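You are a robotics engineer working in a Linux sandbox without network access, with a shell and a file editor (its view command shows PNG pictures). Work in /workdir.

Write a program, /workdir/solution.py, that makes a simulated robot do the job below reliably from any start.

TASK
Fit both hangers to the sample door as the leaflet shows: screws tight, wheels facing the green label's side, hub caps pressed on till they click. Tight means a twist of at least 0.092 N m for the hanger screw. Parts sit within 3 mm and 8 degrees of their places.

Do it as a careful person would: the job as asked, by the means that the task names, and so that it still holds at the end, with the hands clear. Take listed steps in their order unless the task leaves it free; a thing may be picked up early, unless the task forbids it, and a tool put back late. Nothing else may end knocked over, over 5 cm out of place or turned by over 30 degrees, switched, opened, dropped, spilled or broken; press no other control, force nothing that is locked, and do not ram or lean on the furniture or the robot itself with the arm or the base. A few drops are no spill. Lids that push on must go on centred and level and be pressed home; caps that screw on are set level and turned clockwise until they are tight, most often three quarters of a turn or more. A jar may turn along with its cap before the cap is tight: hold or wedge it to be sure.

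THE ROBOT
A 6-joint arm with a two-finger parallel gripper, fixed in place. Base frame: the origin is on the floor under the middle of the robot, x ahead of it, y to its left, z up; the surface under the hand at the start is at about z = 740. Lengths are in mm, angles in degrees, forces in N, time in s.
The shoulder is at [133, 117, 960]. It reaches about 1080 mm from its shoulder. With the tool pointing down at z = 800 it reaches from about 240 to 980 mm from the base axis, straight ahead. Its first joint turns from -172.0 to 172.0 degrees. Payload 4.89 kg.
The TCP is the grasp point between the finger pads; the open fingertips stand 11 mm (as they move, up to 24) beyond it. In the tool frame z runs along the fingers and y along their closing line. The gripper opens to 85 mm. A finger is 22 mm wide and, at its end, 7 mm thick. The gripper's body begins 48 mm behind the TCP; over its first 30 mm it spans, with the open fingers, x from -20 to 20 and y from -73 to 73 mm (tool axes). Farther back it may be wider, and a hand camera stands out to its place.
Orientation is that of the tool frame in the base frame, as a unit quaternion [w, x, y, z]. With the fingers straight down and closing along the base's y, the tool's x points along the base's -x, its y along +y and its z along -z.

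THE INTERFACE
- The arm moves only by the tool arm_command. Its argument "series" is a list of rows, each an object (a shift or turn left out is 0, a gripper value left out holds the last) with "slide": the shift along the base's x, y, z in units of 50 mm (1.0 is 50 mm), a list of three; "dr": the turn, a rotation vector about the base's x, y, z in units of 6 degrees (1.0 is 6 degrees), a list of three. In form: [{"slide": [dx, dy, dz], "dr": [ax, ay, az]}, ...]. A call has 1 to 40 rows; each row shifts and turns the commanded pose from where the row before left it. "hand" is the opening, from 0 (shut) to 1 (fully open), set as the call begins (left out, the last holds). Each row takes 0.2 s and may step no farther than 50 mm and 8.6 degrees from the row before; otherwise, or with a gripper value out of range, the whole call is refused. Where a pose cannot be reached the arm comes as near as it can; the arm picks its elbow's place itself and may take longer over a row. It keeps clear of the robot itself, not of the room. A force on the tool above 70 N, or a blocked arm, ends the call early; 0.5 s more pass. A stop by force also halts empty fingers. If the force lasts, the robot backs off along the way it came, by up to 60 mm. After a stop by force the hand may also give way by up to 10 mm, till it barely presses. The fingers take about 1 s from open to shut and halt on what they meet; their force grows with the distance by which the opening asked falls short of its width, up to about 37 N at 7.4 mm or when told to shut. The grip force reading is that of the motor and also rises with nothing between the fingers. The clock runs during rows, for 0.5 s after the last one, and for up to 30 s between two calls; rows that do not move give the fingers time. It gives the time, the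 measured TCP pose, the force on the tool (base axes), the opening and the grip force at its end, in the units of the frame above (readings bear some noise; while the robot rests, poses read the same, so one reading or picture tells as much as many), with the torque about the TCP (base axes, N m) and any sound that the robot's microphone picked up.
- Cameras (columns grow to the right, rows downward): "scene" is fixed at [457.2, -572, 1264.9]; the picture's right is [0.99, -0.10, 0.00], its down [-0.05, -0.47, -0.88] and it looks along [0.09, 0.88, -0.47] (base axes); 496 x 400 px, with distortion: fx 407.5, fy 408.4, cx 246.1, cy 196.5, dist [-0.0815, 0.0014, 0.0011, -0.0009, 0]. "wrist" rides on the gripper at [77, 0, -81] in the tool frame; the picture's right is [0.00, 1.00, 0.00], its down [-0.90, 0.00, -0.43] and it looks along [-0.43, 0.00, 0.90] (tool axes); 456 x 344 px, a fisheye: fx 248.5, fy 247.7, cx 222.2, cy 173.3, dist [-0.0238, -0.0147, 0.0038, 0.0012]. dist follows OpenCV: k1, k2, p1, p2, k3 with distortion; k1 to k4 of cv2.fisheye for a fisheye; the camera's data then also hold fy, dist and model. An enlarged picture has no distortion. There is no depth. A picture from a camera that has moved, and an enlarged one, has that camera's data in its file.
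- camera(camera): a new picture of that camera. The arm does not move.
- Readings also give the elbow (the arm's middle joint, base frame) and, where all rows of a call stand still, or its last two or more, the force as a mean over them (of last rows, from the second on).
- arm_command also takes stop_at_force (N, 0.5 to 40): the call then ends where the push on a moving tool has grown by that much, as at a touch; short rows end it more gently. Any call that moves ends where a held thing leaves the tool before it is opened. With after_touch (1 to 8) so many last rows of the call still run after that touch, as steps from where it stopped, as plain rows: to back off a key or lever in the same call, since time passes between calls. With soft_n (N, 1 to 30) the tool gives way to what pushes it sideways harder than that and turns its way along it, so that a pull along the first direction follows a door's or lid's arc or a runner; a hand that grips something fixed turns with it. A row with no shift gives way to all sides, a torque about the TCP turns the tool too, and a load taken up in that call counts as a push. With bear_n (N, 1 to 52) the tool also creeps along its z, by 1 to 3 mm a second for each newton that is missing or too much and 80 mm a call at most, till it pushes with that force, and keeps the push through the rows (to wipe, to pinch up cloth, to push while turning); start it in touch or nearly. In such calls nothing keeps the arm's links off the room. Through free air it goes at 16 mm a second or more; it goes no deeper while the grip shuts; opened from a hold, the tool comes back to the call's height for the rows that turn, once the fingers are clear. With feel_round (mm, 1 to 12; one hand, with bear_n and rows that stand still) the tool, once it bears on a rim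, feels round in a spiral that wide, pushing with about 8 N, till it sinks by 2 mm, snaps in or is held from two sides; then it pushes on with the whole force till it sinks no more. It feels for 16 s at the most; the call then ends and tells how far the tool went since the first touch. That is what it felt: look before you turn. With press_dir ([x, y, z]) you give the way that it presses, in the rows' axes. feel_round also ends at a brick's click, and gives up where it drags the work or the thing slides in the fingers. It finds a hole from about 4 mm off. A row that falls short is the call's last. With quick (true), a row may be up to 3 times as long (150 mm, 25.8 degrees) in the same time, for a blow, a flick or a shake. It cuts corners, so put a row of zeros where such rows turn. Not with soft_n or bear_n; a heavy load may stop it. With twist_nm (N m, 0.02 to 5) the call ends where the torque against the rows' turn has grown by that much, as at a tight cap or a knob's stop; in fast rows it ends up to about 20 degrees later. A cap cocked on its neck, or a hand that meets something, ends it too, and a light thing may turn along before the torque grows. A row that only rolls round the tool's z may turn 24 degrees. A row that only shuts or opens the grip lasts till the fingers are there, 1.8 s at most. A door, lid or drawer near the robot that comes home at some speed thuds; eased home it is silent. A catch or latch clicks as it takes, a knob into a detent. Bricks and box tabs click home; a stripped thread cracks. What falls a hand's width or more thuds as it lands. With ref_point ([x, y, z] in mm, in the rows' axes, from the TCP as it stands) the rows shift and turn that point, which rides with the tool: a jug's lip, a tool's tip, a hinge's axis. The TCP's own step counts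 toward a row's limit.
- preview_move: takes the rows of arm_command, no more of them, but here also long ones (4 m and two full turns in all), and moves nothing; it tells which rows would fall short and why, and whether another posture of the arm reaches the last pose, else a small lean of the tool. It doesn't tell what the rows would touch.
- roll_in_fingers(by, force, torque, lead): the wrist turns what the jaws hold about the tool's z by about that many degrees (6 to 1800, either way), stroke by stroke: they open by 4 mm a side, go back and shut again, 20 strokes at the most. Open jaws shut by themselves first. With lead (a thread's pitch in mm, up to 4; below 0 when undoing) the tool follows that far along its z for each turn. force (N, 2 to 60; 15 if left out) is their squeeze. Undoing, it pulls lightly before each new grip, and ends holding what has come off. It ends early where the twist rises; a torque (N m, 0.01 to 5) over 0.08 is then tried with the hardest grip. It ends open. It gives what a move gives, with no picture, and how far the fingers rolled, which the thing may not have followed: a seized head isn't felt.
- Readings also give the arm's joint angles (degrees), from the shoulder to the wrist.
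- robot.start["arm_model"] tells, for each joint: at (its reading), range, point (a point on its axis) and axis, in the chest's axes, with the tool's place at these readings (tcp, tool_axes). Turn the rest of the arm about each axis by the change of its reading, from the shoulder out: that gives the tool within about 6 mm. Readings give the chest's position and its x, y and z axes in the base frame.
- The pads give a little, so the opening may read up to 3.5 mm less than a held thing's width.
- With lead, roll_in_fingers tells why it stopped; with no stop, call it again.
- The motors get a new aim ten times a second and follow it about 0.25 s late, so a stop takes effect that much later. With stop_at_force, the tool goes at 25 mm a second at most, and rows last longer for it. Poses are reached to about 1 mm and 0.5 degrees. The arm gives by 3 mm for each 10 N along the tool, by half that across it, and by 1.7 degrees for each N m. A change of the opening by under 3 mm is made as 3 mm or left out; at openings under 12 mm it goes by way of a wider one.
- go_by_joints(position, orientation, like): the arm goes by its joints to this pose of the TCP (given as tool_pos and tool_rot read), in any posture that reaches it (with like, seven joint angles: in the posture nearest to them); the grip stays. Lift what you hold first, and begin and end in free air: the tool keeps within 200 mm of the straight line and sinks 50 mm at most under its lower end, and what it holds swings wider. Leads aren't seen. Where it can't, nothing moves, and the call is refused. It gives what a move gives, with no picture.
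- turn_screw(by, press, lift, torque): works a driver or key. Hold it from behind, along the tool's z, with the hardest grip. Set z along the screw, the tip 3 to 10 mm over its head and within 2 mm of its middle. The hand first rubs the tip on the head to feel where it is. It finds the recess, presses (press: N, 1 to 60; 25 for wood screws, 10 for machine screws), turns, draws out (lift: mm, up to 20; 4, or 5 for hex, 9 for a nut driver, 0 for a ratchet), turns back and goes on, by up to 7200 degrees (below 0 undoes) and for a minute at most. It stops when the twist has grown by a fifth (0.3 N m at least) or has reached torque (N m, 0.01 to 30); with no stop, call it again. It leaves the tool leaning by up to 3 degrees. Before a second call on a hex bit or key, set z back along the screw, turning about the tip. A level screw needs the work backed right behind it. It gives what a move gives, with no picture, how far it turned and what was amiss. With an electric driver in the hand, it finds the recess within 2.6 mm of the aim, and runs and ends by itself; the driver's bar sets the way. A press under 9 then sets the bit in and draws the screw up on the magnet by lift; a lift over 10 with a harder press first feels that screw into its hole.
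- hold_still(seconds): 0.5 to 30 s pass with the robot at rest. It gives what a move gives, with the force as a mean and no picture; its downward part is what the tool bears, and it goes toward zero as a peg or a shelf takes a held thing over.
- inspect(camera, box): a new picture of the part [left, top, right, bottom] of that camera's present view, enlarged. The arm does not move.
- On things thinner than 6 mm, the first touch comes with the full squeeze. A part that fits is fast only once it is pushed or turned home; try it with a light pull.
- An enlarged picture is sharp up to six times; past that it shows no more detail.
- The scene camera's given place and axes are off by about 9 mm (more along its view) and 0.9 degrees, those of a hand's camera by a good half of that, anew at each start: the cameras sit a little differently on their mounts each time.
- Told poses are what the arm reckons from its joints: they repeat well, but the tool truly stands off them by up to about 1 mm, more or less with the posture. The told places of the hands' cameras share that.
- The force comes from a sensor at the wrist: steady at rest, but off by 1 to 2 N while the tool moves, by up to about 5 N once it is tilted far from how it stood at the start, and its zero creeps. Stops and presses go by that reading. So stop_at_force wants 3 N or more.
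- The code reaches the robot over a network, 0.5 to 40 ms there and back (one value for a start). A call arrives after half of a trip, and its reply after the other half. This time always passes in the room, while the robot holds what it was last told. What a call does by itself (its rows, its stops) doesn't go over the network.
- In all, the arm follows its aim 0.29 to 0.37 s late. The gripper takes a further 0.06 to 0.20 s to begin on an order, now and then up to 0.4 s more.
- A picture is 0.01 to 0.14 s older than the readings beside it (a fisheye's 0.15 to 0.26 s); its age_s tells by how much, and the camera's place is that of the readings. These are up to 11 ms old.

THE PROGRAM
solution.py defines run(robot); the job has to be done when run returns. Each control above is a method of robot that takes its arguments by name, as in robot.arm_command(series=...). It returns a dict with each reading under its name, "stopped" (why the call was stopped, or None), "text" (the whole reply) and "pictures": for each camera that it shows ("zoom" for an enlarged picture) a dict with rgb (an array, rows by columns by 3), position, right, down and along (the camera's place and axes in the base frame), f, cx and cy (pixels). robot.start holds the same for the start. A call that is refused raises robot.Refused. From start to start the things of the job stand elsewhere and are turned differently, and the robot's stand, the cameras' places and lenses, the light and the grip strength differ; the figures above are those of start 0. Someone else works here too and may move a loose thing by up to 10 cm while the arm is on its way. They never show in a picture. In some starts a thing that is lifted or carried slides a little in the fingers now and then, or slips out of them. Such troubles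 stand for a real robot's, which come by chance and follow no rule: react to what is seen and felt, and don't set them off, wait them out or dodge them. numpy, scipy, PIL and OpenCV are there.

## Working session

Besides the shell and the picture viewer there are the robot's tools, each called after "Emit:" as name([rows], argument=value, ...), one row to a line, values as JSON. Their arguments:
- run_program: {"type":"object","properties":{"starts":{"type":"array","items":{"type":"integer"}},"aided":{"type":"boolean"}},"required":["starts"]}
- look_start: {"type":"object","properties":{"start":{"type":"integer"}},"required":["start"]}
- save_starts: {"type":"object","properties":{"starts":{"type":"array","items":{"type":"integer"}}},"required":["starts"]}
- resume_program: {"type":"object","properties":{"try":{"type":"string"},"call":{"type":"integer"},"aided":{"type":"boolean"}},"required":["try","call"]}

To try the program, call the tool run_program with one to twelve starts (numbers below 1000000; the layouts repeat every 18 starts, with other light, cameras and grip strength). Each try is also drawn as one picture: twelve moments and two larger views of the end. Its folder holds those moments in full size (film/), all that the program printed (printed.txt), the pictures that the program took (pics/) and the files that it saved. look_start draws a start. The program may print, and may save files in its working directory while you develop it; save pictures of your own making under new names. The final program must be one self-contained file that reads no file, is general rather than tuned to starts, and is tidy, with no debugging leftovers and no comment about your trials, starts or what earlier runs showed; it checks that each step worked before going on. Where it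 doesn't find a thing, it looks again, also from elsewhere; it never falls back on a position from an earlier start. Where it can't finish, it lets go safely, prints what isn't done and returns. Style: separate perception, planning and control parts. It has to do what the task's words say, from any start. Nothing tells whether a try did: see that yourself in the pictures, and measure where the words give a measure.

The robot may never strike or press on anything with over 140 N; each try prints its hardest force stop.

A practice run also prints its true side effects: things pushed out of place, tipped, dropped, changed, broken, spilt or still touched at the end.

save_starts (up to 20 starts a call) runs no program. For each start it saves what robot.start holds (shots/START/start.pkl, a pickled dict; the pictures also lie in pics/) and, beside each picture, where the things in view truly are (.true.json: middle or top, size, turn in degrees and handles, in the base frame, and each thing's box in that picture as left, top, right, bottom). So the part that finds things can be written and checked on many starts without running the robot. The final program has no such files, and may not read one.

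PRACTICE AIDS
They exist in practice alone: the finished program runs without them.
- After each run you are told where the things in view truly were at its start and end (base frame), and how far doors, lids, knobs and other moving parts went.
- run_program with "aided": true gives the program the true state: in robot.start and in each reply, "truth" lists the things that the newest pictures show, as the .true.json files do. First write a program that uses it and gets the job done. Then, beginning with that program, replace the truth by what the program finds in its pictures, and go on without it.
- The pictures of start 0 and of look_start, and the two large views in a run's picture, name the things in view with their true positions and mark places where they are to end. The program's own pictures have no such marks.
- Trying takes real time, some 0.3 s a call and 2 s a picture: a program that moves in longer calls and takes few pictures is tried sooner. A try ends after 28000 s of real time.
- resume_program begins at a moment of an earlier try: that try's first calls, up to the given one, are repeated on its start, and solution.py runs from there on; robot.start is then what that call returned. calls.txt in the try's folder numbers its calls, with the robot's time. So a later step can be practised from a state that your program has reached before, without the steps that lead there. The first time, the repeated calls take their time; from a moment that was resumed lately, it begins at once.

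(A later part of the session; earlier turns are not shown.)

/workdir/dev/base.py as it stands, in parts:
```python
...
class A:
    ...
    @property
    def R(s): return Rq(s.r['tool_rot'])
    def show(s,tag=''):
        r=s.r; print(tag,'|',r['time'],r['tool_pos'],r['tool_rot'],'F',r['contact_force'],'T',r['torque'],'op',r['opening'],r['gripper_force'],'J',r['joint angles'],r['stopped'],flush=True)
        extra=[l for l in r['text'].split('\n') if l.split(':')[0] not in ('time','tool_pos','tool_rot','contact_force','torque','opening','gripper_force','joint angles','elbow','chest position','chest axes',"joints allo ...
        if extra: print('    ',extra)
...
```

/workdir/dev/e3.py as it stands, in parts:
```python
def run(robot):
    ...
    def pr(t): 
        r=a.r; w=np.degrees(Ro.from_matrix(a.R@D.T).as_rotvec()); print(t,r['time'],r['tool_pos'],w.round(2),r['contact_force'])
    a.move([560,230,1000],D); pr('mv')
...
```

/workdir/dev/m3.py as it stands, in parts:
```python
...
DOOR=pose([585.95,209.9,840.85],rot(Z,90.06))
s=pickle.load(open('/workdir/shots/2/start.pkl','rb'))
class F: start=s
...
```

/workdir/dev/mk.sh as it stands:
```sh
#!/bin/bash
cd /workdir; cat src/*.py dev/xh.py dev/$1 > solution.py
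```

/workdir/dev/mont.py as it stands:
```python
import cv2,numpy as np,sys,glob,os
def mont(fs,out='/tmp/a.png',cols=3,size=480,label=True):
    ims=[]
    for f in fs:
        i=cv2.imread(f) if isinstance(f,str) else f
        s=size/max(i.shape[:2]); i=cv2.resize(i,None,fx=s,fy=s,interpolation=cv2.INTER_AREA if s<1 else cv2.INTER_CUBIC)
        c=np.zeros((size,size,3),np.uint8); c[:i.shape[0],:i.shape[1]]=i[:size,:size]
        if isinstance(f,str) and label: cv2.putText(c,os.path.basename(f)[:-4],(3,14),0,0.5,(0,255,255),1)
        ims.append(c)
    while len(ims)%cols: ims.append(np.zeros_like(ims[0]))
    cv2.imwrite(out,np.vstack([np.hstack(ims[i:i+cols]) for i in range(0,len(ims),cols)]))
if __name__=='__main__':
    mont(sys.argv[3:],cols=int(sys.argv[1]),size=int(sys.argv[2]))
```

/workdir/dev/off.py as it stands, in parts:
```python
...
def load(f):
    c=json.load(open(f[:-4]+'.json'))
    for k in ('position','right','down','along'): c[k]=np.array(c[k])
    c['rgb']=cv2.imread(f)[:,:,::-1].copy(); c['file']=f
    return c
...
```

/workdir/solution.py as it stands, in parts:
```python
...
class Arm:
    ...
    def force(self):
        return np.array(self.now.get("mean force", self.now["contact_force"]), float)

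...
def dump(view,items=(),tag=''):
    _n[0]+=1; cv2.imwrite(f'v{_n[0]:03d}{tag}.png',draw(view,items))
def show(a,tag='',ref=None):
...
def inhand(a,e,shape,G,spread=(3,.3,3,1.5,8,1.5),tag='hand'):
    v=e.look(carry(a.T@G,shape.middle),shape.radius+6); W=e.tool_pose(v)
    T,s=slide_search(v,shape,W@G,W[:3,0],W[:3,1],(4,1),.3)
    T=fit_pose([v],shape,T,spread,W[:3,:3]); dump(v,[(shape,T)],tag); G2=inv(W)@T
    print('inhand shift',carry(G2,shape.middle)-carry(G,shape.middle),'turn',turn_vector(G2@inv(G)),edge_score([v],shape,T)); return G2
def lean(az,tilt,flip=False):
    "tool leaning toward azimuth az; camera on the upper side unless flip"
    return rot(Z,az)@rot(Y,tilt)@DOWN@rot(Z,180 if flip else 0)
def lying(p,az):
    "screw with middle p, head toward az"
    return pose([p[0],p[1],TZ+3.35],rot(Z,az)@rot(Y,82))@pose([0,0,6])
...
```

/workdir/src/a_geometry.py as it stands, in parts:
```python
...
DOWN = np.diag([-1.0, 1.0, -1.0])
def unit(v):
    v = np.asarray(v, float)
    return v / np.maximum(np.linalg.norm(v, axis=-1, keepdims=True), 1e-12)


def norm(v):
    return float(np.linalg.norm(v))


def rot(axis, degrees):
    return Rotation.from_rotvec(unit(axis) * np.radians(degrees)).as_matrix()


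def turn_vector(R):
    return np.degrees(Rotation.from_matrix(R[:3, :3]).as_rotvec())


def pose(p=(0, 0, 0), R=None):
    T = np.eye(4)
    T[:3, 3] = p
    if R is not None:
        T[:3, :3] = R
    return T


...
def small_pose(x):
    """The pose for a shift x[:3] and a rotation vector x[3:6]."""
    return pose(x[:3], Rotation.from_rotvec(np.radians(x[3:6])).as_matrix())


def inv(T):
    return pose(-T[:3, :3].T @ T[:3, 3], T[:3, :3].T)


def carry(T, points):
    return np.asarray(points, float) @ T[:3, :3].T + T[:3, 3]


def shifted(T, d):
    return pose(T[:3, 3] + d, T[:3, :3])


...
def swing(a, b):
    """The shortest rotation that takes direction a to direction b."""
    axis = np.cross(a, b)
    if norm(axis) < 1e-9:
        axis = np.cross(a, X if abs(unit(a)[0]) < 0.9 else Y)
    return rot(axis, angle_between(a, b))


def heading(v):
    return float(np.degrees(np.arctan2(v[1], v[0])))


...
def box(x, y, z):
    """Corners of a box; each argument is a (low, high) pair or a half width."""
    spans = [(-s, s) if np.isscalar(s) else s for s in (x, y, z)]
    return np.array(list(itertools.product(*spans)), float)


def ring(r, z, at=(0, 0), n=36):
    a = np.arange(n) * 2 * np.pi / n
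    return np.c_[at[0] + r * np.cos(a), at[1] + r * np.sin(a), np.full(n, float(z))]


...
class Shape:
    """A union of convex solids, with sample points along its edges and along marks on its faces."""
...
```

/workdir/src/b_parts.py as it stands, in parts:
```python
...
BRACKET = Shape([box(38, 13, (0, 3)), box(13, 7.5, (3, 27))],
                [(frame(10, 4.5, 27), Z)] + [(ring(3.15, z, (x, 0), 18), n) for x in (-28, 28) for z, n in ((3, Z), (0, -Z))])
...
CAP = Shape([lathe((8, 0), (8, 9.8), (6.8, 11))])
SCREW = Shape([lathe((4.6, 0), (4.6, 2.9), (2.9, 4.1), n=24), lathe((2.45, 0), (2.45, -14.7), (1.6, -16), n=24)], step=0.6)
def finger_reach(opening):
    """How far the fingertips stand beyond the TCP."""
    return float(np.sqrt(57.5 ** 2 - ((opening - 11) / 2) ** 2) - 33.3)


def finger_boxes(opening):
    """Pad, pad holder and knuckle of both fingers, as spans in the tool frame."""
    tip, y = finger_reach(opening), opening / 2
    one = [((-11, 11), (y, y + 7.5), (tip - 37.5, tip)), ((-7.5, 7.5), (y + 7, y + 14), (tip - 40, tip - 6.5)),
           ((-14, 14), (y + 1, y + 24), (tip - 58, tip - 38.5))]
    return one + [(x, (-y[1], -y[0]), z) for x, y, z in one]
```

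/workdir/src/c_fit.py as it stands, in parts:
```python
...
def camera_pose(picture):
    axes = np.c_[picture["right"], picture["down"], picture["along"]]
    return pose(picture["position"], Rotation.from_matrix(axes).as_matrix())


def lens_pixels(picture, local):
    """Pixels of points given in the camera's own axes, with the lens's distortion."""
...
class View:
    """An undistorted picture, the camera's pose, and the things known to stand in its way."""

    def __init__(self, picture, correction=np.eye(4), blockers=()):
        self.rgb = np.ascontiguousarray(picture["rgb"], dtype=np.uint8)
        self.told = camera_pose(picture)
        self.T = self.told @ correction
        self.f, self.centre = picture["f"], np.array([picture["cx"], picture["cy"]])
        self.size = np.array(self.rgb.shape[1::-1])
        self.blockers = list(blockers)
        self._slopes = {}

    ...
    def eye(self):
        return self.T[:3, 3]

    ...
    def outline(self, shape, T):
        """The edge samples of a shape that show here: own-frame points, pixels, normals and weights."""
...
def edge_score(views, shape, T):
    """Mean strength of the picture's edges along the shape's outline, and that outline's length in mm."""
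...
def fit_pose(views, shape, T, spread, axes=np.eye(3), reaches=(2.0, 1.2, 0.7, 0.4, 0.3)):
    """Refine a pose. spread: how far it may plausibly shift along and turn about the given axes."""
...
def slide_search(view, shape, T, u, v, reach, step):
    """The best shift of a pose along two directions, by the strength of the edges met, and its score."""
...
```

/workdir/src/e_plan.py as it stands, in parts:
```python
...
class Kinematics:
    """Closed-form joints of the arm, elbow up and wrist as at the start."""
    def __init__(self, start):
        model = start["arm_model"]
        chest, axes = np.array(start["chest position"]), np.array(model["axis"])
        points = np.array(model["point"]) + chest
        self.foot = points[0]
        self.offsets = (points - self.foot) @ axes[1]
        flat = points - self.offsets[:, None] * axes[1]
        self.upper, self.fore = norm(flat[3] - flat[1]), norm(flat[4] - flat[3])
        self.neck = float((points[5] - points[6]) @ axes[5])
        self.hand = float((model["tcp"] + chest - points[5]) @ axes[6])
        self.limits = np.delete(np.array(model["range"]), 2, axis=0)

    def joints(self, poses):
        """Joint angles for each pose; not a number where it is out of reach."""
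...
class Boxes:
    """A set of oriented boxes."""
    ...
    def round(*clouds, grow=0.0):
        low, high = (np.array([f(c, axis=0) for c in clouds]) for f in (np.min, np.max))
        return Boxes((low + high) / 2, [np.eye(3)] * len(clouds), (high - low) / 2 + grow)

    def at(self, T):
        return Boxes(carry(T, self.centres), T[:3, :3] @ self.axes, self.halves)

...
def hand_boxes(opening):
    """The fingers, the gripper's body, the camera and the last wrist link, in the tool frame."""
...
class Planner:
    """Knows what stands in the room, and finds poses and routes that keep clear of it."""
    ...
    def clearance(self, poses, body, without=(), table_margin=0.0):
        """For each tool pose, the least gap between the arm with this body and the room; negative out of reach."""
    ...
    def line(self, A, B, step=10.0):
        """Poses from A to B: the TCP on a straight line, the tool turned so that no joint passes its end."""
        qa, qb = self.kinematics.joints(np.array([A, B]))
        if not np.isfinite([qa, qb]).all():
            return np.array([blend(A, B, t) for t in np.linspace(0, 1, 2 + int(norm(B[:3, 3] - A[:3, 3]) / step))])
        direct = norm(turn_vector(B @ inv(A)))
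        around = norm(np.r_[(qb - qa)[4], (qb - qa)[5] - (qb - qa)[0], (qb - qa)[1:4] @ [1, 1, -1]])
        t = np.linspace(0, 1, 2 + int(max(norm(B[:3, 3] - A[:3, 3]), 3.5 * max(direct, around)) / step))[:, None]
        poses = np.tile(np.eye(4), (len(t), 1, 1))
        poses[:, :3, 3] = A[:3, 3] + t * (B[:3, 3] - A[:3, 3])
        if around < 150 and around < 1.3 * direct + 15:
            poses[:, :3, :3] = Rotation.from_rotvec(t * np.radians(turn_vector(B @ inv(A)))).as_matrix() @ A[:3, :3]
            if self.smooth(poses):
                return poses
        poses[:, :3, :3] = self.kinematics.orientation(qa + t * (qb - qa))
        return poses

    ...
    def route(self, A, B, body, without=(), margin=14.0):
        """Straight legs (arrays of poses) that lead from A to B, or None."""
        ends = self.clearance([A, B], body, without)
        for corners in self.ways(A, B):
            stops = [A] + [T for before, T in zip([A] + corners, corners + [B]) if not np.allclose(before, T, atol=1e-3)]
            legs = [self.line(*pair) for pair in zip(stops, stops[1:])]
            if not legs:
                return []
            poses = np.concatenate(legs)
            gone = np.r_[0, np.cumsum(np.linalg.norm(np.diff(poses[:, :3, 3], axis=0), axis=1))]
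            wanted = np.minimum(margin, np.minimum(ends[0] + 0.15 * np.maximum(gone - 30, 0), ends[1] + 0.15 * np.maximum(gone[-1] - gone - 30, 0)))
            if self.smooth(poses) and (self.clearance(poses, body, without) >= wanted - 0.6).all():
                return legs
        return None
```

```bash
cd /workdir
python3 - <<'E'
import re
p='/workdir/src/c_fit.py'; s=open(p).read()
s=s.replace('''    def __init__(self, picture, correction=np.eye(4), blockers=()):
        self.rgb = np.ascontiguousarray(picture["rgb"], dtype=np.uint8)
        self.told = camera_pose(picture)
        self.T = self.told @ correction
''','''    def __init__(self, picture, tool, mount, blockers=()):
        self.rgb = np.ascontiguousarray(picture["rgb"], dtype=np.uint8)
        self.tool, self.T = tool, tool @ mount
''')
open(p,'w').write(s)
p='/workdir/src/e_plan.py'; s=open(p).read()
s=s.replace("3.5 * max(direct","3.9 * max(direct")
open(p,'w').write(s)
E
cat > src/f_control.py <<'E'


# =====================================================================================
# Control: the arm and its camera
# =====================================================================================

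class Setback(Exception):
    """A step did not work out."""


class Arm:
    """Moves by absolute poses and keeps the newest readings."""

    def __init__(self, robot):
        self.robot, self.now = robot, robot.start
        self.resting, self.sounds = True, []
        self.chance = np.random.default_rng(1)

    @property
    def T(self):
        w, x, y, z = self.now["tool_rot"]
        return pose(self.now["tool_pos"], Rotation.from_quat([x, y, z, w]).as_matrix())

    @property
    def p(self):
        return np.array(self.now["tool_pos"], float)

    @property
    def opening(self):
        return self.now["opening"]

    @property
    def force(self):
        return np.array(self.now.get("mean force", self.now["contact_force"]), float)

    def call(self, control, **arguments):
        self.now = getattr(self.robot, control)(**arguments)
        self.resting = control == "hold_still"
        self.sounds += [line for line in self.now["text"].split("\n") if line.startswith("heard")]
        return self.now

    def heard(self, sound):
        return any(sound in line for line in self.sounds)

    def rest(self):
        if not self.resting:
            self.call("hold_still", seconds=0.5)

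    @staticmethod
    def rows(A, B, step=40.0, turn_step=8.3):
        d, w = B[:3, 3] - A[:3, 3], turn_vector(B[:3, :3] @ A[:3, :3].T)
        n = int(max(1, np.ceil(norm(d) / step - 0.01), np.ceil(norm(w) / turn_step)))
        return [{"slide": (d / n / 50).tolist(), "dr": (w / n / 6).tolist()}] * n

    def send(self, rows, **options):
        """Run the rows; returns why they were stopped, or None."""
        for i in range(0, len(rows), 40):
            if self.call("arm_command", series=rows[i:i + 40], **options)["stopped"]:
                break
        return self.now["stopped"]

    def go(self, *targets, step=30.0, **options):
        poses = [self.T, *targets]
        return self.send([row for A, B in zip(poses, poses[1:]) for row in self.rows(A, B, step)], **options)

    def shift(self, d, step=10.0, **options):
        return self.send(self.rows(np.eye(4), pose(d), step), **options)

    def set_opening(self, mm):
        self.send([{}], hand=float(np.clip(mm / 85, 0, 1)))

    def settle(self, T, way, point=(0, 0, 0), tolerance=0.25, tries=10):
        """Bring a point of the tool frame exactly to its place, across the way of approach.

        The joints skip very small steps, so each correction rides on a short move out and back."""
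        for i in range(tries):
            error = carry(T, point) - carry(self.T, point)
            askew = turn_vector(T @ inv(self.T))
            if norm(error - (error @ way) * way) < tolerance + 0.015 * i and abs(error @ way) < 0.9 and norm(askew) < 0.55:
                return
            askew *= (0.6 if norm(askew) < 1.2 else 1.0) * (norm(askew) > 0.45)
            error -= np.cross(np.radians(askew), self.T[:3, :3] @ point)
            error *= 0.45 if norm(error) < 1.3 else 0.9
            out = 2.5 * self.chance.choice([-1.0, 1.0], 3)
            out += (-3.0 - out @ way) * way
            self.send(self.rows(np.eye(4), small_pose(np.r_[out + error, askew])) + [{}] + self.rows(np.eye(4), pose(-out)))

    def touch(self, way, distance, force=3.0, step=1.0):
        """Go along a way till something is felt, then rest. Returns whether something was."""
        stopped = self.shift(way * distance, step, stop_at_force=force)
        self.rest()
        return bool(stopped)


class Eye:
    """Takes enlarged pictures with the wrist camera."""

    def __init__(self, arm, start):
        self.arm, self.lens = arm, start["pictures"]["wrist"]
        self.told = inv(arm.T) @ camera_pose(self.lens)
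        self.mount = self.told.copy()

    def look(self, point, radius, blockers=()):
        """A view of the ball of that radius round the point."""
        self.arm.rest()
        local = carry(inv(self.arm.T @ self.mount), point)
        rim = lens_pixels(self.lens, local + ring(radius, 0, n=12) @ swing(Z, local).T)
        half = max(38.0, (rim.max(0) - rim.min(0)).max() / 2)
        return self.look_box((rim.max(0) + rim.min(0)) / 2, half, blockers)

    def look_box(self, centre, half, blockers=()):
        self.arm.rest()
        size = np.array(self.lens["rgb"].shape[1::-1])
        half = min(half, size.min() / 2)
        centre = np.clip(centre, half, size - half)
        bounds = [int(round(v)) for v in (*(centre - half), *(centre + half))]
        picture = self.arm.robot.inspect(camera="wrist", box=bounds)["pictures"]["zoom"]
        tool = pose(self.arm.p, camera_pose(picture)[:3, :3] @ self.told[:3, :3].T)
        fingers = Shape([box(*spans) for spans in finger_boxes(self.arm.opening)], step=100)
        return View(picture, tool, self.mount, [*blockers, (fingers, tool, 0.5)])

    def aimed(self, point, distance, R):
        """The tool pose, turned as R, that has the point on the camera's axis."""
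        camera = pose(R=R) @ self.mount
        return pose(point - distance * camera[:3, 2] - camera[:3, 3], R)
E
cat > dev/xh.py <<'E'
np.set_printoptions(precision=2,suppress=True,linewidth=170)
def draw(view,items,k=1):
    im=view.rgb[:,:,::-1].copy()
    for sh,T in items:
        for p in view.outline(sh,T)[1]: cv2.circle(im,tuple((p*16).round().astype(int)),8,(0,255,0) if sh is CAP else (0,0,255),-1,cv2.LINE_AA,4)
    return im
_n=[0]
def dump(view,items=(),tag=''):
    _n[0]+=1; cv2.imwrite(f'v{_n[0]:03d}{tag}.png',draw(view,items))
def show(tag='',ref=None):
    r=a.now
    extra=[l for l in r['text'].split('\n') if l.split(':')[0] not in ('time','tool_pos','tool_rot','contact_force','torque','opening','gripper_force','joint angles','elbow','chest position','chest axes',"joints allow a turn about the tool's z of",'mean force')]
    print(f'[{NC[0]}]',tag,a.p if ref is None else (a.p-ref[:3,3],turn_vector(a.T@inv(ref))),'F',a.force,'op',r['opening'],r['gripper_force'],r['stopped'] or '',extra or '',a.sounds or '',flush=True); a.sounds=[]
NC=[0]
class Count:
    def __init__(s,r): s.r=r; s.start=r.start
    def __getattr__(s,k):
        def f(**kw): NC[0]+=1; return getattr(s.r,k)(**kw)
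        return f
DOOR=pose([584.88,209.75,841.72],rot(Z,90.03)); TZ=740.0
HELD=[None]
def setup(robot,n0=0):
    import pickle
    global a,e,P,R0
    NC[0]=n0; R0=robot=Count(robot)
    s=pickle.load(open('/workdir/shots/2/start.pkl','rb'))
    class F: start=s
    e=Eye(Arm(F),s); a=e.arm=Arm(robot); a.resting=False
    e.mount=pose([76.9,0,-81.4],e.told[:3,:3])@small_pose([3.28,-2.43,5.15,-0.63,-0.10,-0.21])
    P=Planner(Kinematics(s),TZ)
    P.things['door']=Boxes.round(box(180,17.5,(-102,3)),box((110,140),50,(-102,-60)),box((-140,-110),50,(-102,-60))).at(DOOR)
    P.things['driver']=Boxes.round(box(53,35,(0,70)),box(25,25,(70,226)),grow=3).at(pose([750,-76,TZ],rot(Z,-105)))
    P.things['leaflet']=Boxes.round(box(215,100,(0,270))).at(pose([864,293,TZ],rot(Z,-76)))
    P.things['block']=Boxes.round(box(50,20,(0,20))).at(pose([520,-60,TZ],rot(Z,-90)))
    P.things['p1']=Boxes.round(box(30,30,(0,30))).at(pose([509,154,TZ])); P.things['p2']=Boxes.round(box(30,30,(0,30))).at(pose([670,418,TZ]))
def body():
    b=hand_boxes(a.opening)
    return b if HELD[0] is None else b+Boxes.round(*HELD[0][0].solids).at(HELD[0][1])
def travel(T,without=()):
    legs=P.route(a.T,T,body(),without)
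    if legs is None: raise Setback(f'no route {P.clearance([a.T,T],body(),without)} {P.kinematics.joints(np.array([a.T,T]))}')
    rows=[]
    for leg in legs:
        L=list(leg[:-1:3])+[leg[-1]]
        rows+=[r for A,B in zip(L,L[1:]) for r in a.rows(A,B,32)]+[{}]
    if a.send(rows) or norm(a.p-T[:3,3])>3: show('TRAVEL',T); raise Setback('travel')
def locate(shape,T,R,spread=(3,3,.2,.3,.3,6),dist=170,tag='',search=5):
    c=carry(T,shape.middle); travel(e.aimed(c,dist,R)); v=e.look(c,shape.radius+8)
    if search: T,s=slide_search(v,shape,T,X,Y,search,.5)
    T=fit_pose([v],shape,T,spread); dump(v,[(shape,T)],tag); print('located',T[:3,3],turn_vector(T),np.array(edge_score([v],shape,T))); return T
def inhand(shape,G,spread=(1,.3,.5,1.5,4,1.5),tag='hand'):
    v=e.look(carry(a.T@G,shape.middle),shape.radius+6); W=v.tool
    T=fit_pose([v],shape,W@G,spread,W[:3,:3]); dump(v,[(shape,T)],tag); G2=inv(W)@T
    print('inhand shift',carry(G2,shape.middle)-carry(G,shape.middle),'turn',turn_vector(G2@inv(G)),np.array(edge_score([v],shape,T))); return G2
def lean(az,tilt,flip=False):
    "tool leaning toward azimuth az; camera on the upper side unless flip"
    return rot(Z,az)@rot(Y,tilt)@DOWN@rot(Z,180 if flip else 0)
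def lying(p,az):
    "screw with middle p, head toward az"
    return pose([p[0],p[1],TZ+3.35],rot(Z,az)@rot(Y,82))@pose([0,0,6])
def find_screw(p,R=DOWN):
    c=np.array([*p,TZ+3]); travel(e.aimed(c,170,R)); v=e.look(c,20)
    T,s=max((slide_search(v,SCREW,lying(p,az),X,Y,5,.5) for az in range(0,360,8)),key=lambda r:r[1])
    T=fit_pose([v],SCREW,T,(3,3,.1,.3,.3,8)); dump(v,[(SCREW,T)]); print('screw',T[:3,3],heading(T[:3,2]),np.array(edge_score([v],SCREW,T))); return T
def grasp(centre,az,tilt,flip,width,low):
    R=lean(az,tilt,flip); h=centre[2]-low; t=np.radians(max(tilt,.01))
    inset=11 if tilt==0 else min(5,h*(1/np.tan(t)-np.tan(t))/2)
    corner=np.array([11 if flip else -11,0,finger_reach(width)])
    return pose(np.r_[centre[:2],low]+inset*(rot(Z,az)@X)-R@corner,R)
def truth(name):
    t=R0.camera(camera='wrist').get('truth')
    if t: print([{k:x[k] for k in ('centre','yaw','tilt')} for x in (t['things'] if isinstance(t,dict) else t) if name in x['name']])
def pick(shape,T,W,opening,without=(),feel=False):
    a.set_opening(opening); travel(shifted(W,[0,0,25]),without); U=shifted(W,[0,0,3]); a.go(U,step=8); a.settle(U,-Z)
    if feel:
        a.touch(-Z,6,step=1); show('table',W); a.shift([0,0,1])
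    else: a.shift([0,0,-3])
    a.set_opening(0); show('grip',W); G=inv(a.T)@T
    m=carry(G,shape.middle); G=shifted(G,[0,-m[1],0]); a.shift([0,0,25],step=5); HELD[0]=shape,G
    return G
def snap(p,r,items=(),tag=''):
    v=e.look(np.array(p,float),r); dump(v,items,tag); return v
E
cat > dev/x8.py <<'E'
def run(robot):
    setup(robot)
    for p,yaw,k,gy in (([620,513,TZ],-60,115,90),([555,429,TZ],4,-115,0)):
        a.set_opening(40)
        T=locate(BRACKET,pose(p,rot(Z,yaw)),DOWN)
        yaw=heading(T[:3,0])
        W=grasp(carry(T,[0,0,18]),yaw+gy,0,False,26 if gy else 15,TZ+8)
        G=pick(BRACKET,T,W,38 if gy else 28); G=inhand(BRACKET,G)
        goal=min((DOOR@pose([k,0,0],rot(Z,s)) for s in (0,180)),key=lambda g:abs(P.kinematics.joints((g@inv(G))[None])[0,5]))
        travel(shifted(goal@inv(G),[0,0,15])); G=inhand(BRACKET,G); W=goal@inv(G)
        for i in range(4):
            U=shifted(W,[0,0,6]); a.go(U); a.settle(U,-Z,G[:3,3]); show('settled',U)
            a.touch(-Z,9); show('down',W)
            snap(goal[:3,3],45,[(BRACKET,goal)])
            if a.p[2]-W[2,3]<1: break
            a.shift([0,0,3])
        a.set_opening(38); a.shift([0,0,50]); HELD[0]=None
        P.things[f'b{k}']=Boxes.round(*BRACKET.solids).at(goal)
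        locate(BRACKET,goal,DOWN,(2,2,2,2,2,2),search=0); print(goal[:3,3]); truth('bracket'); show('done')
E
dev/mk.sh x8.py
```

```text
(no output)
```

Emit:
run_program(starts=[2], aided=true)

```text
start 2: the program crashed; ended at 58 s after 51 calls; force stops 1, the hardest at 71 N; side effects: none; picture: runs/018_start2/film.png
truly, at the start (base frame, mm): hanger bracket middle [555.0, 429.0, 753.0], turned 4.0 degrees; axle post middle [670.0, 418.0, 755.0], turned 43.0 degrees; nylon wheel middle [405.0, -31.0, 745.0], turned 131.0 degrees; hanger bracket middle [620.0, 513.0, 753.0], turned -60.0 degrees; axle post middle [509.0, 154.0, 755.0], turned 47.0 degrees; hanger screw middle [384.0, 55.0, 743.0], turned 45.0 degrees; hanger screw middle [409.0, 87.0, 743.0], turned 139.0 degrees; hub cap middle [513.0, 31.0, 745.0], turned -68.0 degrees; hanger screw middle [449.0, 111.0, 744.0], turned -75.0 degrees; hub cap middle [376.0, 253.0, 745.0], turned -39.0 degrees; electric cross screwdriver middle [749.0, -76.0, 899.0], turned -105.0 degrees; screw block middle [520.0, -60.0, 750.0], turned -90.0 degrees; way bar (green end pushed in: it drives in; red: o middle [744.0, -74.0, 848.0], slid to 5.0 (shut -5.0, open 5.0); rubber door stop middle [535.0, -260.0, 750.0], turned -90.0 degrees; tool block middle [750.0, -76.0, 775.0], turned -105.0 degrees; pull handle middle [660.0, -260.0, 750.0], turned -2.0 degrees
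truly, at the end (base frame, mm): hanger bracket middle [555.0, 429.0, 753.0], turned 4.0 degrees; axle post middle [670.0, 418.0, 755.0], turned 43.0 degrees; nylon wheel middle [405.0, -31.0, 745.0], turned 131.0 degrees; hanger bracket middle [586.0, 325.0, 857.0], turned -90.0 degrees; axle post middle [509.0, 154.0, 755.0], turned 47.0 degrees; hanger screw middle [384.0, 55.0, 743.0], turned 45.0 degrees; hub cap middle [513.0, 31.0, 745.0], turned -68.0 degrees; hub cap middle [376.0, 253.0, 745.0], turned -39.0 degrees; hanger leaflet middle [864.0, 293.0, 873.0], turned -76.0 degrees
truly, parts that move: way bar (green end pushed in: it drives in; red: o slides from -5 (shut) to 5 (open) mm: 5 at the start, 5 to 5 on the way, 5 at the end
[ 0.13 -0.82  0.22] [  0.77 347.94]
[17] settled (array([-0.29, -0.11, -0.21]), array([ 0.07, -0.11, -0.32])) F [-0.3 -0.3 -0.2] op 26.1 33.4   
[19] down (array([-0.19, -0.11,  2.29]), array([ 0.07, -0.11, -0.32])) F [-0.36 -0.32  0.78] op 26.1 32.9   
[25] settled (array([0.01, 0.09, 0.29]), array([ 0.08, -0.11,  0.25])) F [-0.5  0.1 -0.2] op 26.1 32.7   
[27] down (array([0.11, 0.19, 2.29]), array([ 0.08, -0.11,  0.14])) F [-0.45  0.46  0.38] op 26.1 32.7   
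[30] settled (array([ 0.01,  0.19, -0.21]), array([-0.27,  0.35, -0.32])) F [-0.4 -0.2 -0.2] op 26.1 33.0   
[32] down (array([0.11, 0.19, 2.19]), array([-0.27,  0.23, -0.32])) F [-0.42 -0.53  0.3 ] op 26.1 32.8   
[35] settled (array([-0.19, -0.01,  0.29]), array([ 0.08, -0.11,  0.14])) F [-0.3  0.1 -0.3] op 26.1 33.1   
[37] down (array([0.31, 0.09, 2.19]), array([0.08, 0.  , 0.25])) F [-0.58 -0.53  0.01] op 26.1 32.6   
located [585.49 325.07 841.63] [  0.12  -0.13 -89.82] [  0.65 463.04]
[584.82 324.75 841.72]
[{'centre': [555.0, 429.0, 753.0], 'yaw': 4.0, 'tilt': 0}, {'centre': [586.0, 325.0, 857.0], 'yaw': -90.0, 'tilt': 7}]
[45] done [586.8 322.2 931.6] F [-0.88 -0.22 -0.37] op 38.0 0.1   
located [554.26 429.2  739.9 ] [-0.17  0.03  4.04] [  0.78 411.9 ]
[51] TRAVEL (array([ 2.43, -2.56, 26.23]), array([-0.45, -0.13, -3.24])) F [-0.7  0.3  1.5] op 28.1 0.1 stopped in row 2: the force on the tool passed its limit at 71 N (the readings are from after the stop); the commanded pose is now the measured one ['stops so far: 1, the hardest at 71 N', 'stopped in row 2: the force on the tool passed its limit at 71 N (the readings are from after the stop); the commanded pose is now the measured one'] 
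Traceback (most recent call last):
  File "solution.py", line 824, in run
    G=pick(BRACKET,T,W,38 if gy else 28); G=inhand(BRACKET,G)
  File "solution.py", line 808, in pick
    a.set_opening(opening); travel(shifted(W,[0,0,25]),without); U=shifted(W,[0,0,3]); a.go(U,step=8); a.settle(U,-Z)
                            ~~~~~~^^^^^^^^^^^^^^^^^^^^^^^^^^^^^
  File "solution.py", line 780, in travel
    if a.send(rows) or norm(a.p-T[:3,3])>3: show('TRAVEL',T); raise Setback('travel')
                                                              ^^^^^^^^^^^^^^^^^^^^^^^
<run_path>.Setback: travel
```

```bash
cd /workdir && cat runs/018_start2/printed.txt | cut -c1-200 | head -12; cd dev; python3 mont.py 4 456 ../runs/018_start2/v0*.png
```

```text
located [619.53 512.52 739.71] [ -0.04   0.09 -59.64] [  0.82 481.34]
[10] grip (array([-0.46, -0.12, -0.21]), array([-0.03,  0.11, -0.09])) F [-0.26  0.1   0.92] op 26.1 33.2   
inhand shift [-0.11  0.04  0.39] turn [ 0.16 -0.51  0.05] [  0.82 350.99]
inhand shift [-0.69  0.01  0.39] turn [ 0.13 -0.82  0.22] [  0.77 347.94]
[17] settled (array([-0.29, -0.11, -0.21]), array([ 0.07, -0.11, -0.32])) F [-0.3 -0.3 -0.2] op 26.1 33.4   
[19] down (array([-0.19, -0.11,  2.29]), array([ 0.07, -0.11, -0.32])) F [-0.36 -0.32  0.78] op 26.1 32.9   
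[25] settled (array([0.01, 0.09, 0.29]), array([ 0.08, -0.11,  0.25])) F [-0.5  0.1 -0.2] op 26.1 32.7   
[27] down (array([0.11, 0.19, 2.29]), array([ 0.08, -0.11,  0.14])) F [-0.45  0.46  0.38] op 26.1 32.7   
[30] settled (array([ 0.01,  0.19, -0.21]), array([-0.27,  0.35, -0.32])) F [-0.4 -0.2 -0.2] op 26.1 33.0   
[32] down (array([0.11, 0.19, 2.19]), array([-0.27,  0.23, -0.32])) F [-0.42 -0.53  0.3 ] op 26.1 32.8   
[35] settled (array([-0.19, -0.01,  0.29]), array([ 0.08, -0.11,  0.14])) F [-0.3  0.1 -0.3] op 26.1 33.1   
[37] down (array([0.31, 0.09, 2.19]), array([0.08, 0.  , 0.25])) F [-0.58 -0.53  0.01] op 26.1 32.6   
```

View /tmp/a.png

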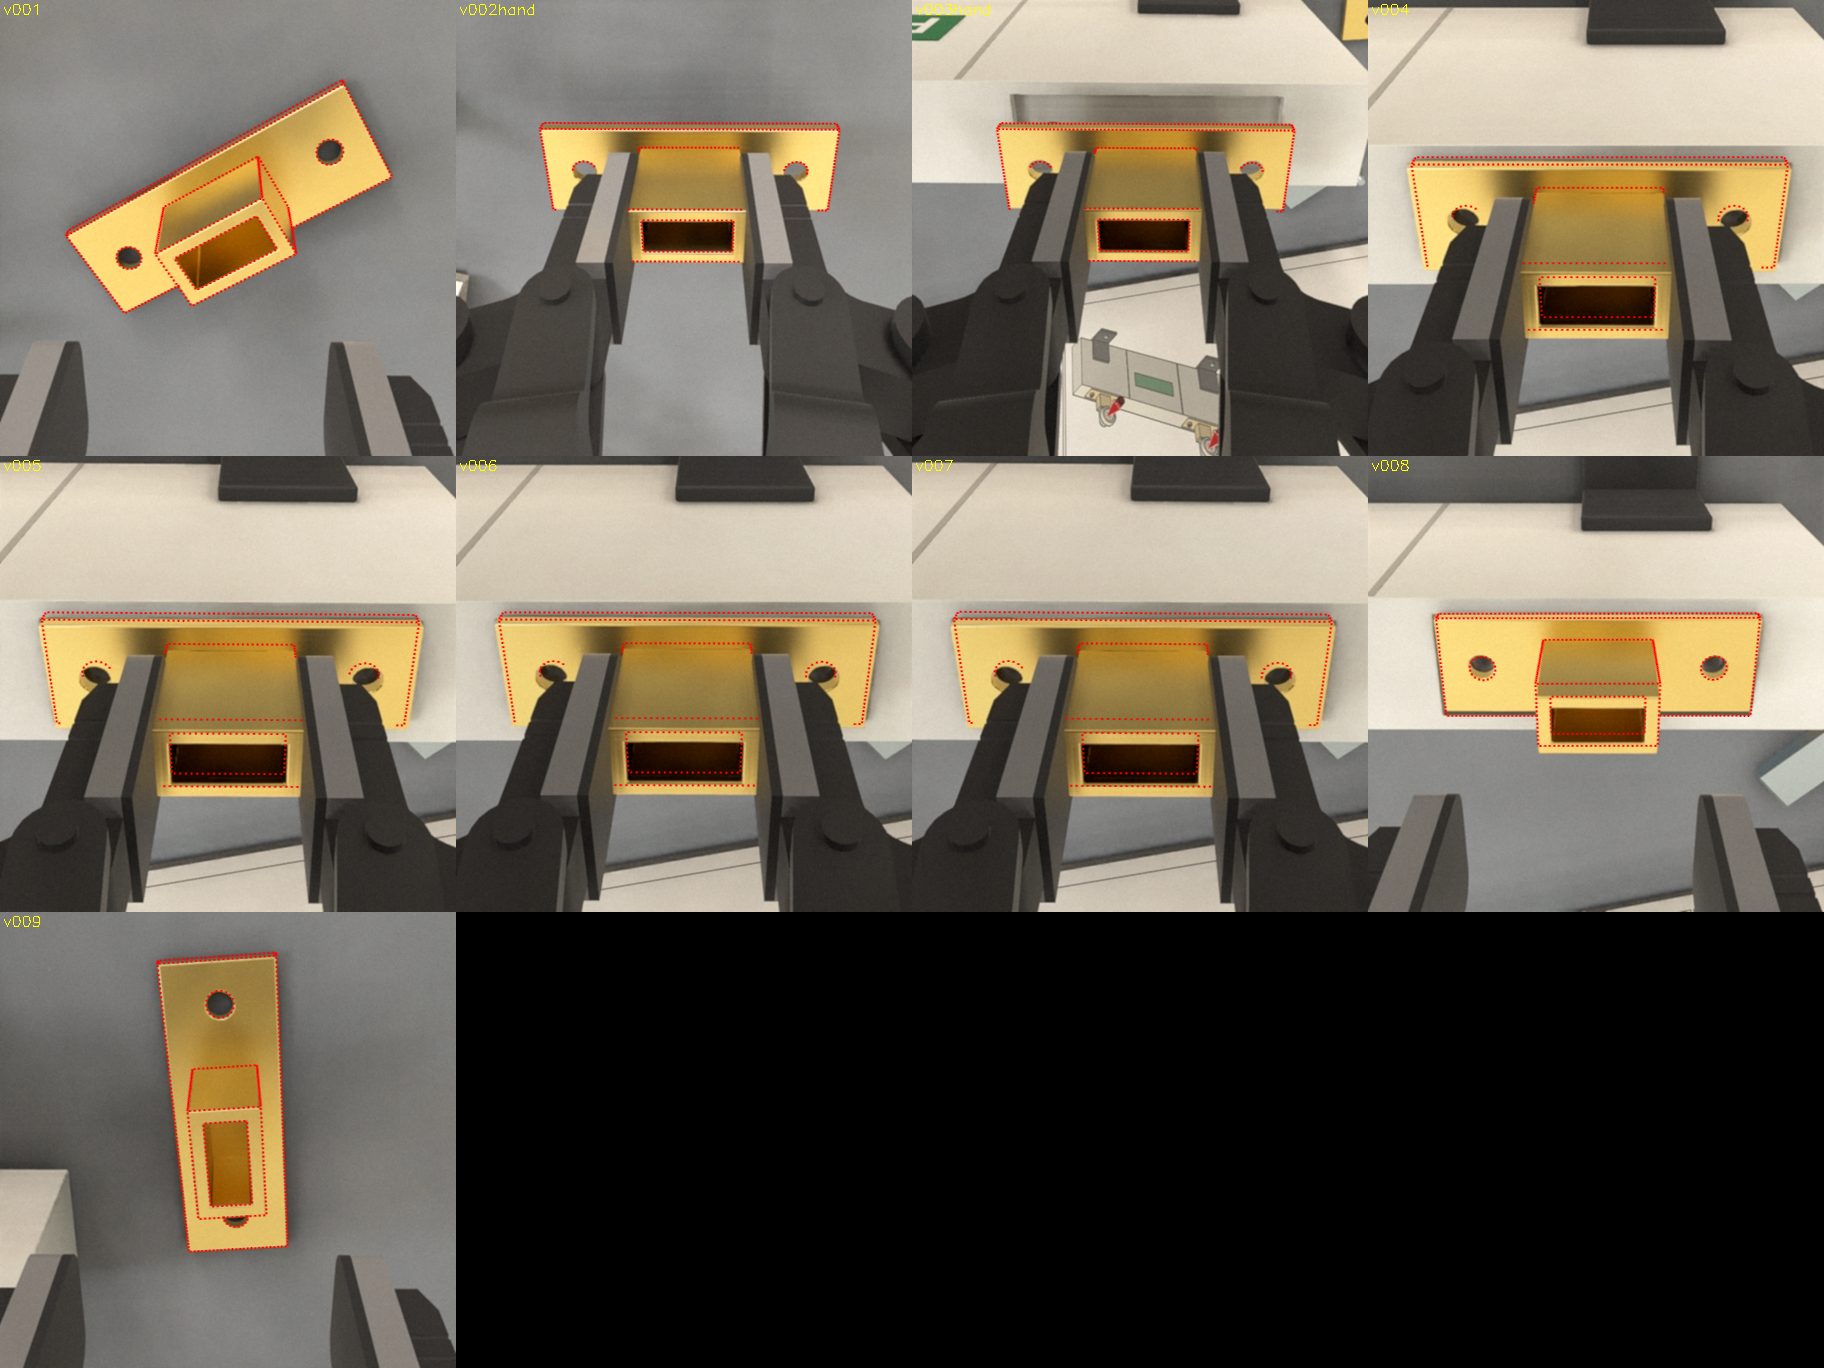

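```bash
cd /workdir && python3 - <<'E'
p='/workdir/src/e_plan.py'; s=open(p).read()
s=s.replace('''        ends = self.clearance([A, B], body, without)
''','''        ends = self.clearance([A, B], body, without)
        if ends[1] < 0:
            return None
''')
open(p,'w').write(s)
p='/workdir/dev/xh.py'; s=open(p).read()
s=s.replace('''def inhand(shape,G,spread=(1,.3,.5,1.5,4,1.5),tag='hand'):
    v=e.look(carry(a.T@G,shape.middle),shape.radius+6); W=v.tool
    T=fit_pose([v],shape,W@G,spread,W[:3,:3])''','''def inhand(shape,G,spread=(1,.3,0,1.5,4,1.5),tag='hand'):
    v=e.look(carry(a.T@G,shape.middle),shape.radius+6); W=v.tool; ray=unit(carry(W@G,shape.middle)-v.eye); ac=unit(np.cross(W[:3,1],ray))
    T=fit_pose([v],shape,W@G,spread,np.c_[ac,np.cross(ray,ac),ray])''')
s=s.replace('''    _n[0]+=1; cv2.imwrite(f'v{_n[0]:03d}{tag}.png',draw(view,items))''','''    import pickle
    _n[0]+=1; cv2.imwrite(f'v{_n[0]:03d}{tag}.png',draw(view,items)); pickle.dump(dict(rgb=view.rgb,tool=view.tool,T=view.T,f=view.f,c=view.centre,op=a.opening,items=[T for _,T in items]),open(f'v{_n[0]:03d}.pkl','wb'))''')
open(p,'w').write(s)
E
cat > dev/x8.py <<'E'
def run(robot):
    setup(robot)
    for p,yaw,k,gy in (([620,513,TZ],-60,115,90),([555,429,TZ],4,-115,90)):
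        a.set_opening(40)
        T=locate(BRACKET,pose(p,rot(Z,yaw)),DOWN,(3,3,0,0,0,6))
        yaw=heading(T[:3,0])
        W=grasp(carry(T,[0,0,18]),yaw+gy,0,False,26 if gy else 15,TZ+8)
        G=pick(BRACKET,T,W,38 if gy else 28); inhand(BRACKET,G)
        goal=min((DOOR@pose([k,0,0],rot(Z,s)) for s in (0,180)),key=lambda g:abs(P.kinematics.joints((g@inv(G))[None])[0,5]))
        travel(shifted(goal@inv(G),[0,0,15])); inhand(BRACKET,G)
        if k<0: G=shifted(G,[1.2,0,0])
        for i in range(4):
            W=goal@inv(G)
            U=shifted(W,[0,0,6]); a.go(U); a.settle(U,-Z,G[:3,3]); show('settled',U)
            a.touch(-Z,9); show('down',W)
            v=e.look(goal[:3,3],45); S=v.tool@G; low=a.p[2]-W[2,3]<1
            S[2,3]=goal[2,3]+(0 if low else 3); S=fit_pose([v],BRACKET,S,(2,2,0,0,0,2)); dump(v,[(BRACKET,S)]); print('seen',S[:3,3]-goal[:3,3],turn_vector(S@inv(goal)),np.array(edge_score([v],BRACKET,S)))
            if low: break
            G=inv(v.tool)@S
            a.shift([0,0,3])
        a.set_opening(38); a.shift([0,0,50]); HELD[0]=None
        P.things[f'b{k}']=Boxes.round(*BRACKET.solids).at(goal)
        locate(BRACKET,goal,DOWN,(2,2,2,2,2,2),search=0); print(goal[:3,3]); truth('bracket'); show('done')
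E
dev/mk.sh x8.py
```

```text
(no output)
```

Emit:
run_program(starts=[2], aided=true)

```text
start 2: the program ran to its end; ended at 97 s after 82 calls; force stops 0; side effects: none; picture: runs/019_start2/film.png
truly, at the start (base frame, mm): hanger bracket middle [555.0, 429.0, 753.0], turned 4.0 degrees; axle post middle [670.0, 418.0, 755.0], turned 43.0 degrees; nylon wheel middle [405.0, -31.0, 745.0], turned 131.0 degrees; hanger bracket middle [620.0, 513.0, 753.0], turned -60.0 degrees; axle post middle [509.0, 154.0, 755.0], turned 47.0 degrees; hanger screw middle [384.0, 55.0, 743.0], turned 45.0 degrees; hanger screw middle [409.0, 87.0, 743.0], turned 139.0 degrees; hub cap middle [513.0, 31.0, 745.0], turned -68.0 degrees; hanger screw middle [449.0, 111.0, 744.0], turned -75.0 degrees; hub cap middle [376.0, 253.0, 745.0], turned -39.0 degrees; electric cross screwdriver middle [749.0, -76.0, 899.0], turned -105.0 degrees; screw block middle [520.0, -60.0, 750.0], turned -90.0 degrees; way bar (green end pushed in: it drives in; red: o middle [744.0, -74.0, 848.0], slid to 5.0 (shut -5.0, open 5.0); rubber door stop middle [535.0, -260.0, 750.0], turned -90.0 degrees; tool block middle [750.0, -76.0, 775.0], turned -105.0 degrees; pull handle middle [660.0, -260.0, 750.0], turned -2.0 degrees
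truly, at the end (base frame, mm): hanger bracket middle [584.0, 95.0, 857.0], turned -89.0 degrees; axle post middle [670.0, 418.0, 755.0], turned 43.0 degrees; nylon wheel middle [405.0, -31.0, 745.0], turned 131.0 degrees; hanger bracket middle [585.0, 325.0, 855.0], turned -90.0 degrees; axle post middle [509.0, 154.0, 755.0], turned 47.0 degrees; hanger screw middle [384.0, 55.0, 743.0], turned 45.0 degrees; hanger screw middle [409.0, 87.0, 743.0], turned 139.0 degrees; hub cap middle [513.0, 31.0, 745.0], turned -68.0 degrees; hanger screw middle [449.0, 111.0, 744.0], turned -75.0 degrees; hanger screw middle [669.0, 181.0, 743.0], turned -119.0 degrees; hub cap middle [376.0, 253.0, 745.0], turned -39.0 degrees; screw block middle [520.0, -60.0, 750.0], turned -90.0 degrees; tool block middle [750.0, -76.0, 775.0], turned -105.0 degrees; hanger leaflet middle [864.0, 293.0, 873.0], turned -76.0 degrees; rubber door stop middle [535.0, -260.0, 750.0], turned -90.0 degrees; pull handle middle [660.0, -260.0, 750.0], turned -2.0 degrees
truly, parts that move: way bar (green end pushed in: it drives in; red: o slides from -5 (shut) to 5 (open) mm: 5 at the start, 5 to 5 on the way, 5 at the end; electric cross screwdriver shaft turns from 0 (shut) to 360 (open) degrees: -0 at the start, -0 to -0 on the way, -0 at the end

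[11] grip (array([-0.07,  0.07,  0.49]), array([-0.03,  0.11,  0.02])) F [ 0.09 -0.26  0.74] op 26.1 32.3   
inhand shift [0.04 0.07 0.03] turn [ 0.03 -0.54 -0.01] [  0.81 351.68]
inhand shift [-0.24  0.17 -0.19] turn [-0.24 -1.48 -0.1 ] [  0.75 351.9 ]
[18] settled (array([ 0.  , -0.04,  0.08]), array([ 0.2 ,  0.12, -0.05])) F [ 0.  -0.6 -0.6] op 26.1 32.6   
[20] down (array([0.4 , 0.16, 0.18]), array([ 0.08,  0.12, -0.05])) F [-0.21 -0.25  0.4 ] op 26.1 32.9   
seen [1.21 0.31 0.  ] [0.11 0.02 0.61] [  0.74 350.23]
located [585.99 324.59 840.7 ] [  0.31  -0.49 -90.05] [  0.77 463.  ]
[584.82 324.75 841.72]
[{'centre': [555.0, 429.0, 753.0], 'yaw': 4.0, 'tilt': 0}, {'centre': [585.0, 325.0, 855.0], 'yaw': -90.0, 'tilt': 0}]
[27] done [587.1 321.3 932.1] F [-0.38  0.43 -0.02] op 38.0 0.2   
located [554.06 429.08 740.  ] [0.   0.   4.12] [  0.78 411.99]
[44] grip (array([0.54, 0.52, 0.29]), array([-0.09,  0.24, -0.31])) F [-0.73 -0.11  0.25] op 26.1 32.2   
inhand shift [0.01 0.04 0.01] turn [ 0.4  -0.46  0.46] [  0.66 354.29]
inhand shift [-0.16  0.08 -0.12] turn [-0.37 -1.25  0.38] [  0.77 353.  ]
[56] settled (array([-0.22,  0.04, -0.12]), array([-0.02, -0.07,  0.05])) F [-0.8 -0.1 -0.2] op 26.1 32.3   
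[58] down (array([ 0.48, -0.36,  2.88]), array([-0.02, -0.07,  0.05])) F [-0.9  -0.33  0.39] op 26.1 32.7   
seen [ 0.29 -0.11  3.  ] [-0.04 -0.09  0.01] [  0.47 359.9 ]
[62] settled (array([0.14, 0.02, 0.3 ]), array([-0.02, -0.07, -0.06])) F [-0.6 -0.5 -0.7] op 26.1 33.2   
[64] down (array([0.04, 0.22, 3.  ]), array([-0.02, -0.07, -0.06])) F [-0.42 -0.39  0.23] op 26.1 33.0   
seen [0.06 0.21 3.  ] [-0.03 -0.09 -0.05] [  0.52 359.9 ]
[67] settled (array([ 0.11,  0.12, -0.2 ]), array([-0.02, -0.07, -0.12])) F [-0.9 -0.5 -1.2] op 26.1 32.8   
[69] down (array([-0.09,  0.22,  3.1 ]), array([-0.02, -0.07, -0.12])) F [-0.76 -0.11  0.15] op 26.1 32.5   
seen [0.01 0.1  3.  ] [-0.03 -0.09 -0.1 ] [  0.51 359.91]
[72] settled (array([ 0.15,  0.01, -0.2 ]), array([-0.02, -0.07, -0.16])) F [-0.6  0.  -1.1] op 26.1 32.8   
[74] down (array([0.05, 0.01, 3.1 ]), array([-0.02, -0.07, -0.16])) F [-0.72  0.01  0.18] op 26.1 32.7   
seen [-0.25 -0.15  3.  ] [-0.03 -0.09 -0.02] [  0.59 364.86]
located [585.58  94.9  842.64] [  4.69  -4.4  -89.48] [  0.78 461.65]
[584.94  94.75 841.72]
[{'centre': [584.0, 95.0, 857.0], 'yaw': -89.0, 'tilt': 7}, {'centre': [585.0, 325.0, 855.0], 'yaw': -90.0, 'tilt': 0}]
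[82] done [586.6  91.8 931.8] F [-0.37 -0.3  -0.11] op 38.0 0.0
```

```bash
cd /workdir/dev; python3 mont.py 3 640 ../runs/019_start2/v00{4,5,9}.png ../runs/019_start2/v01{2,3}.png ../runs/019_start2/v003hand.png
```

```text
(no output)
```

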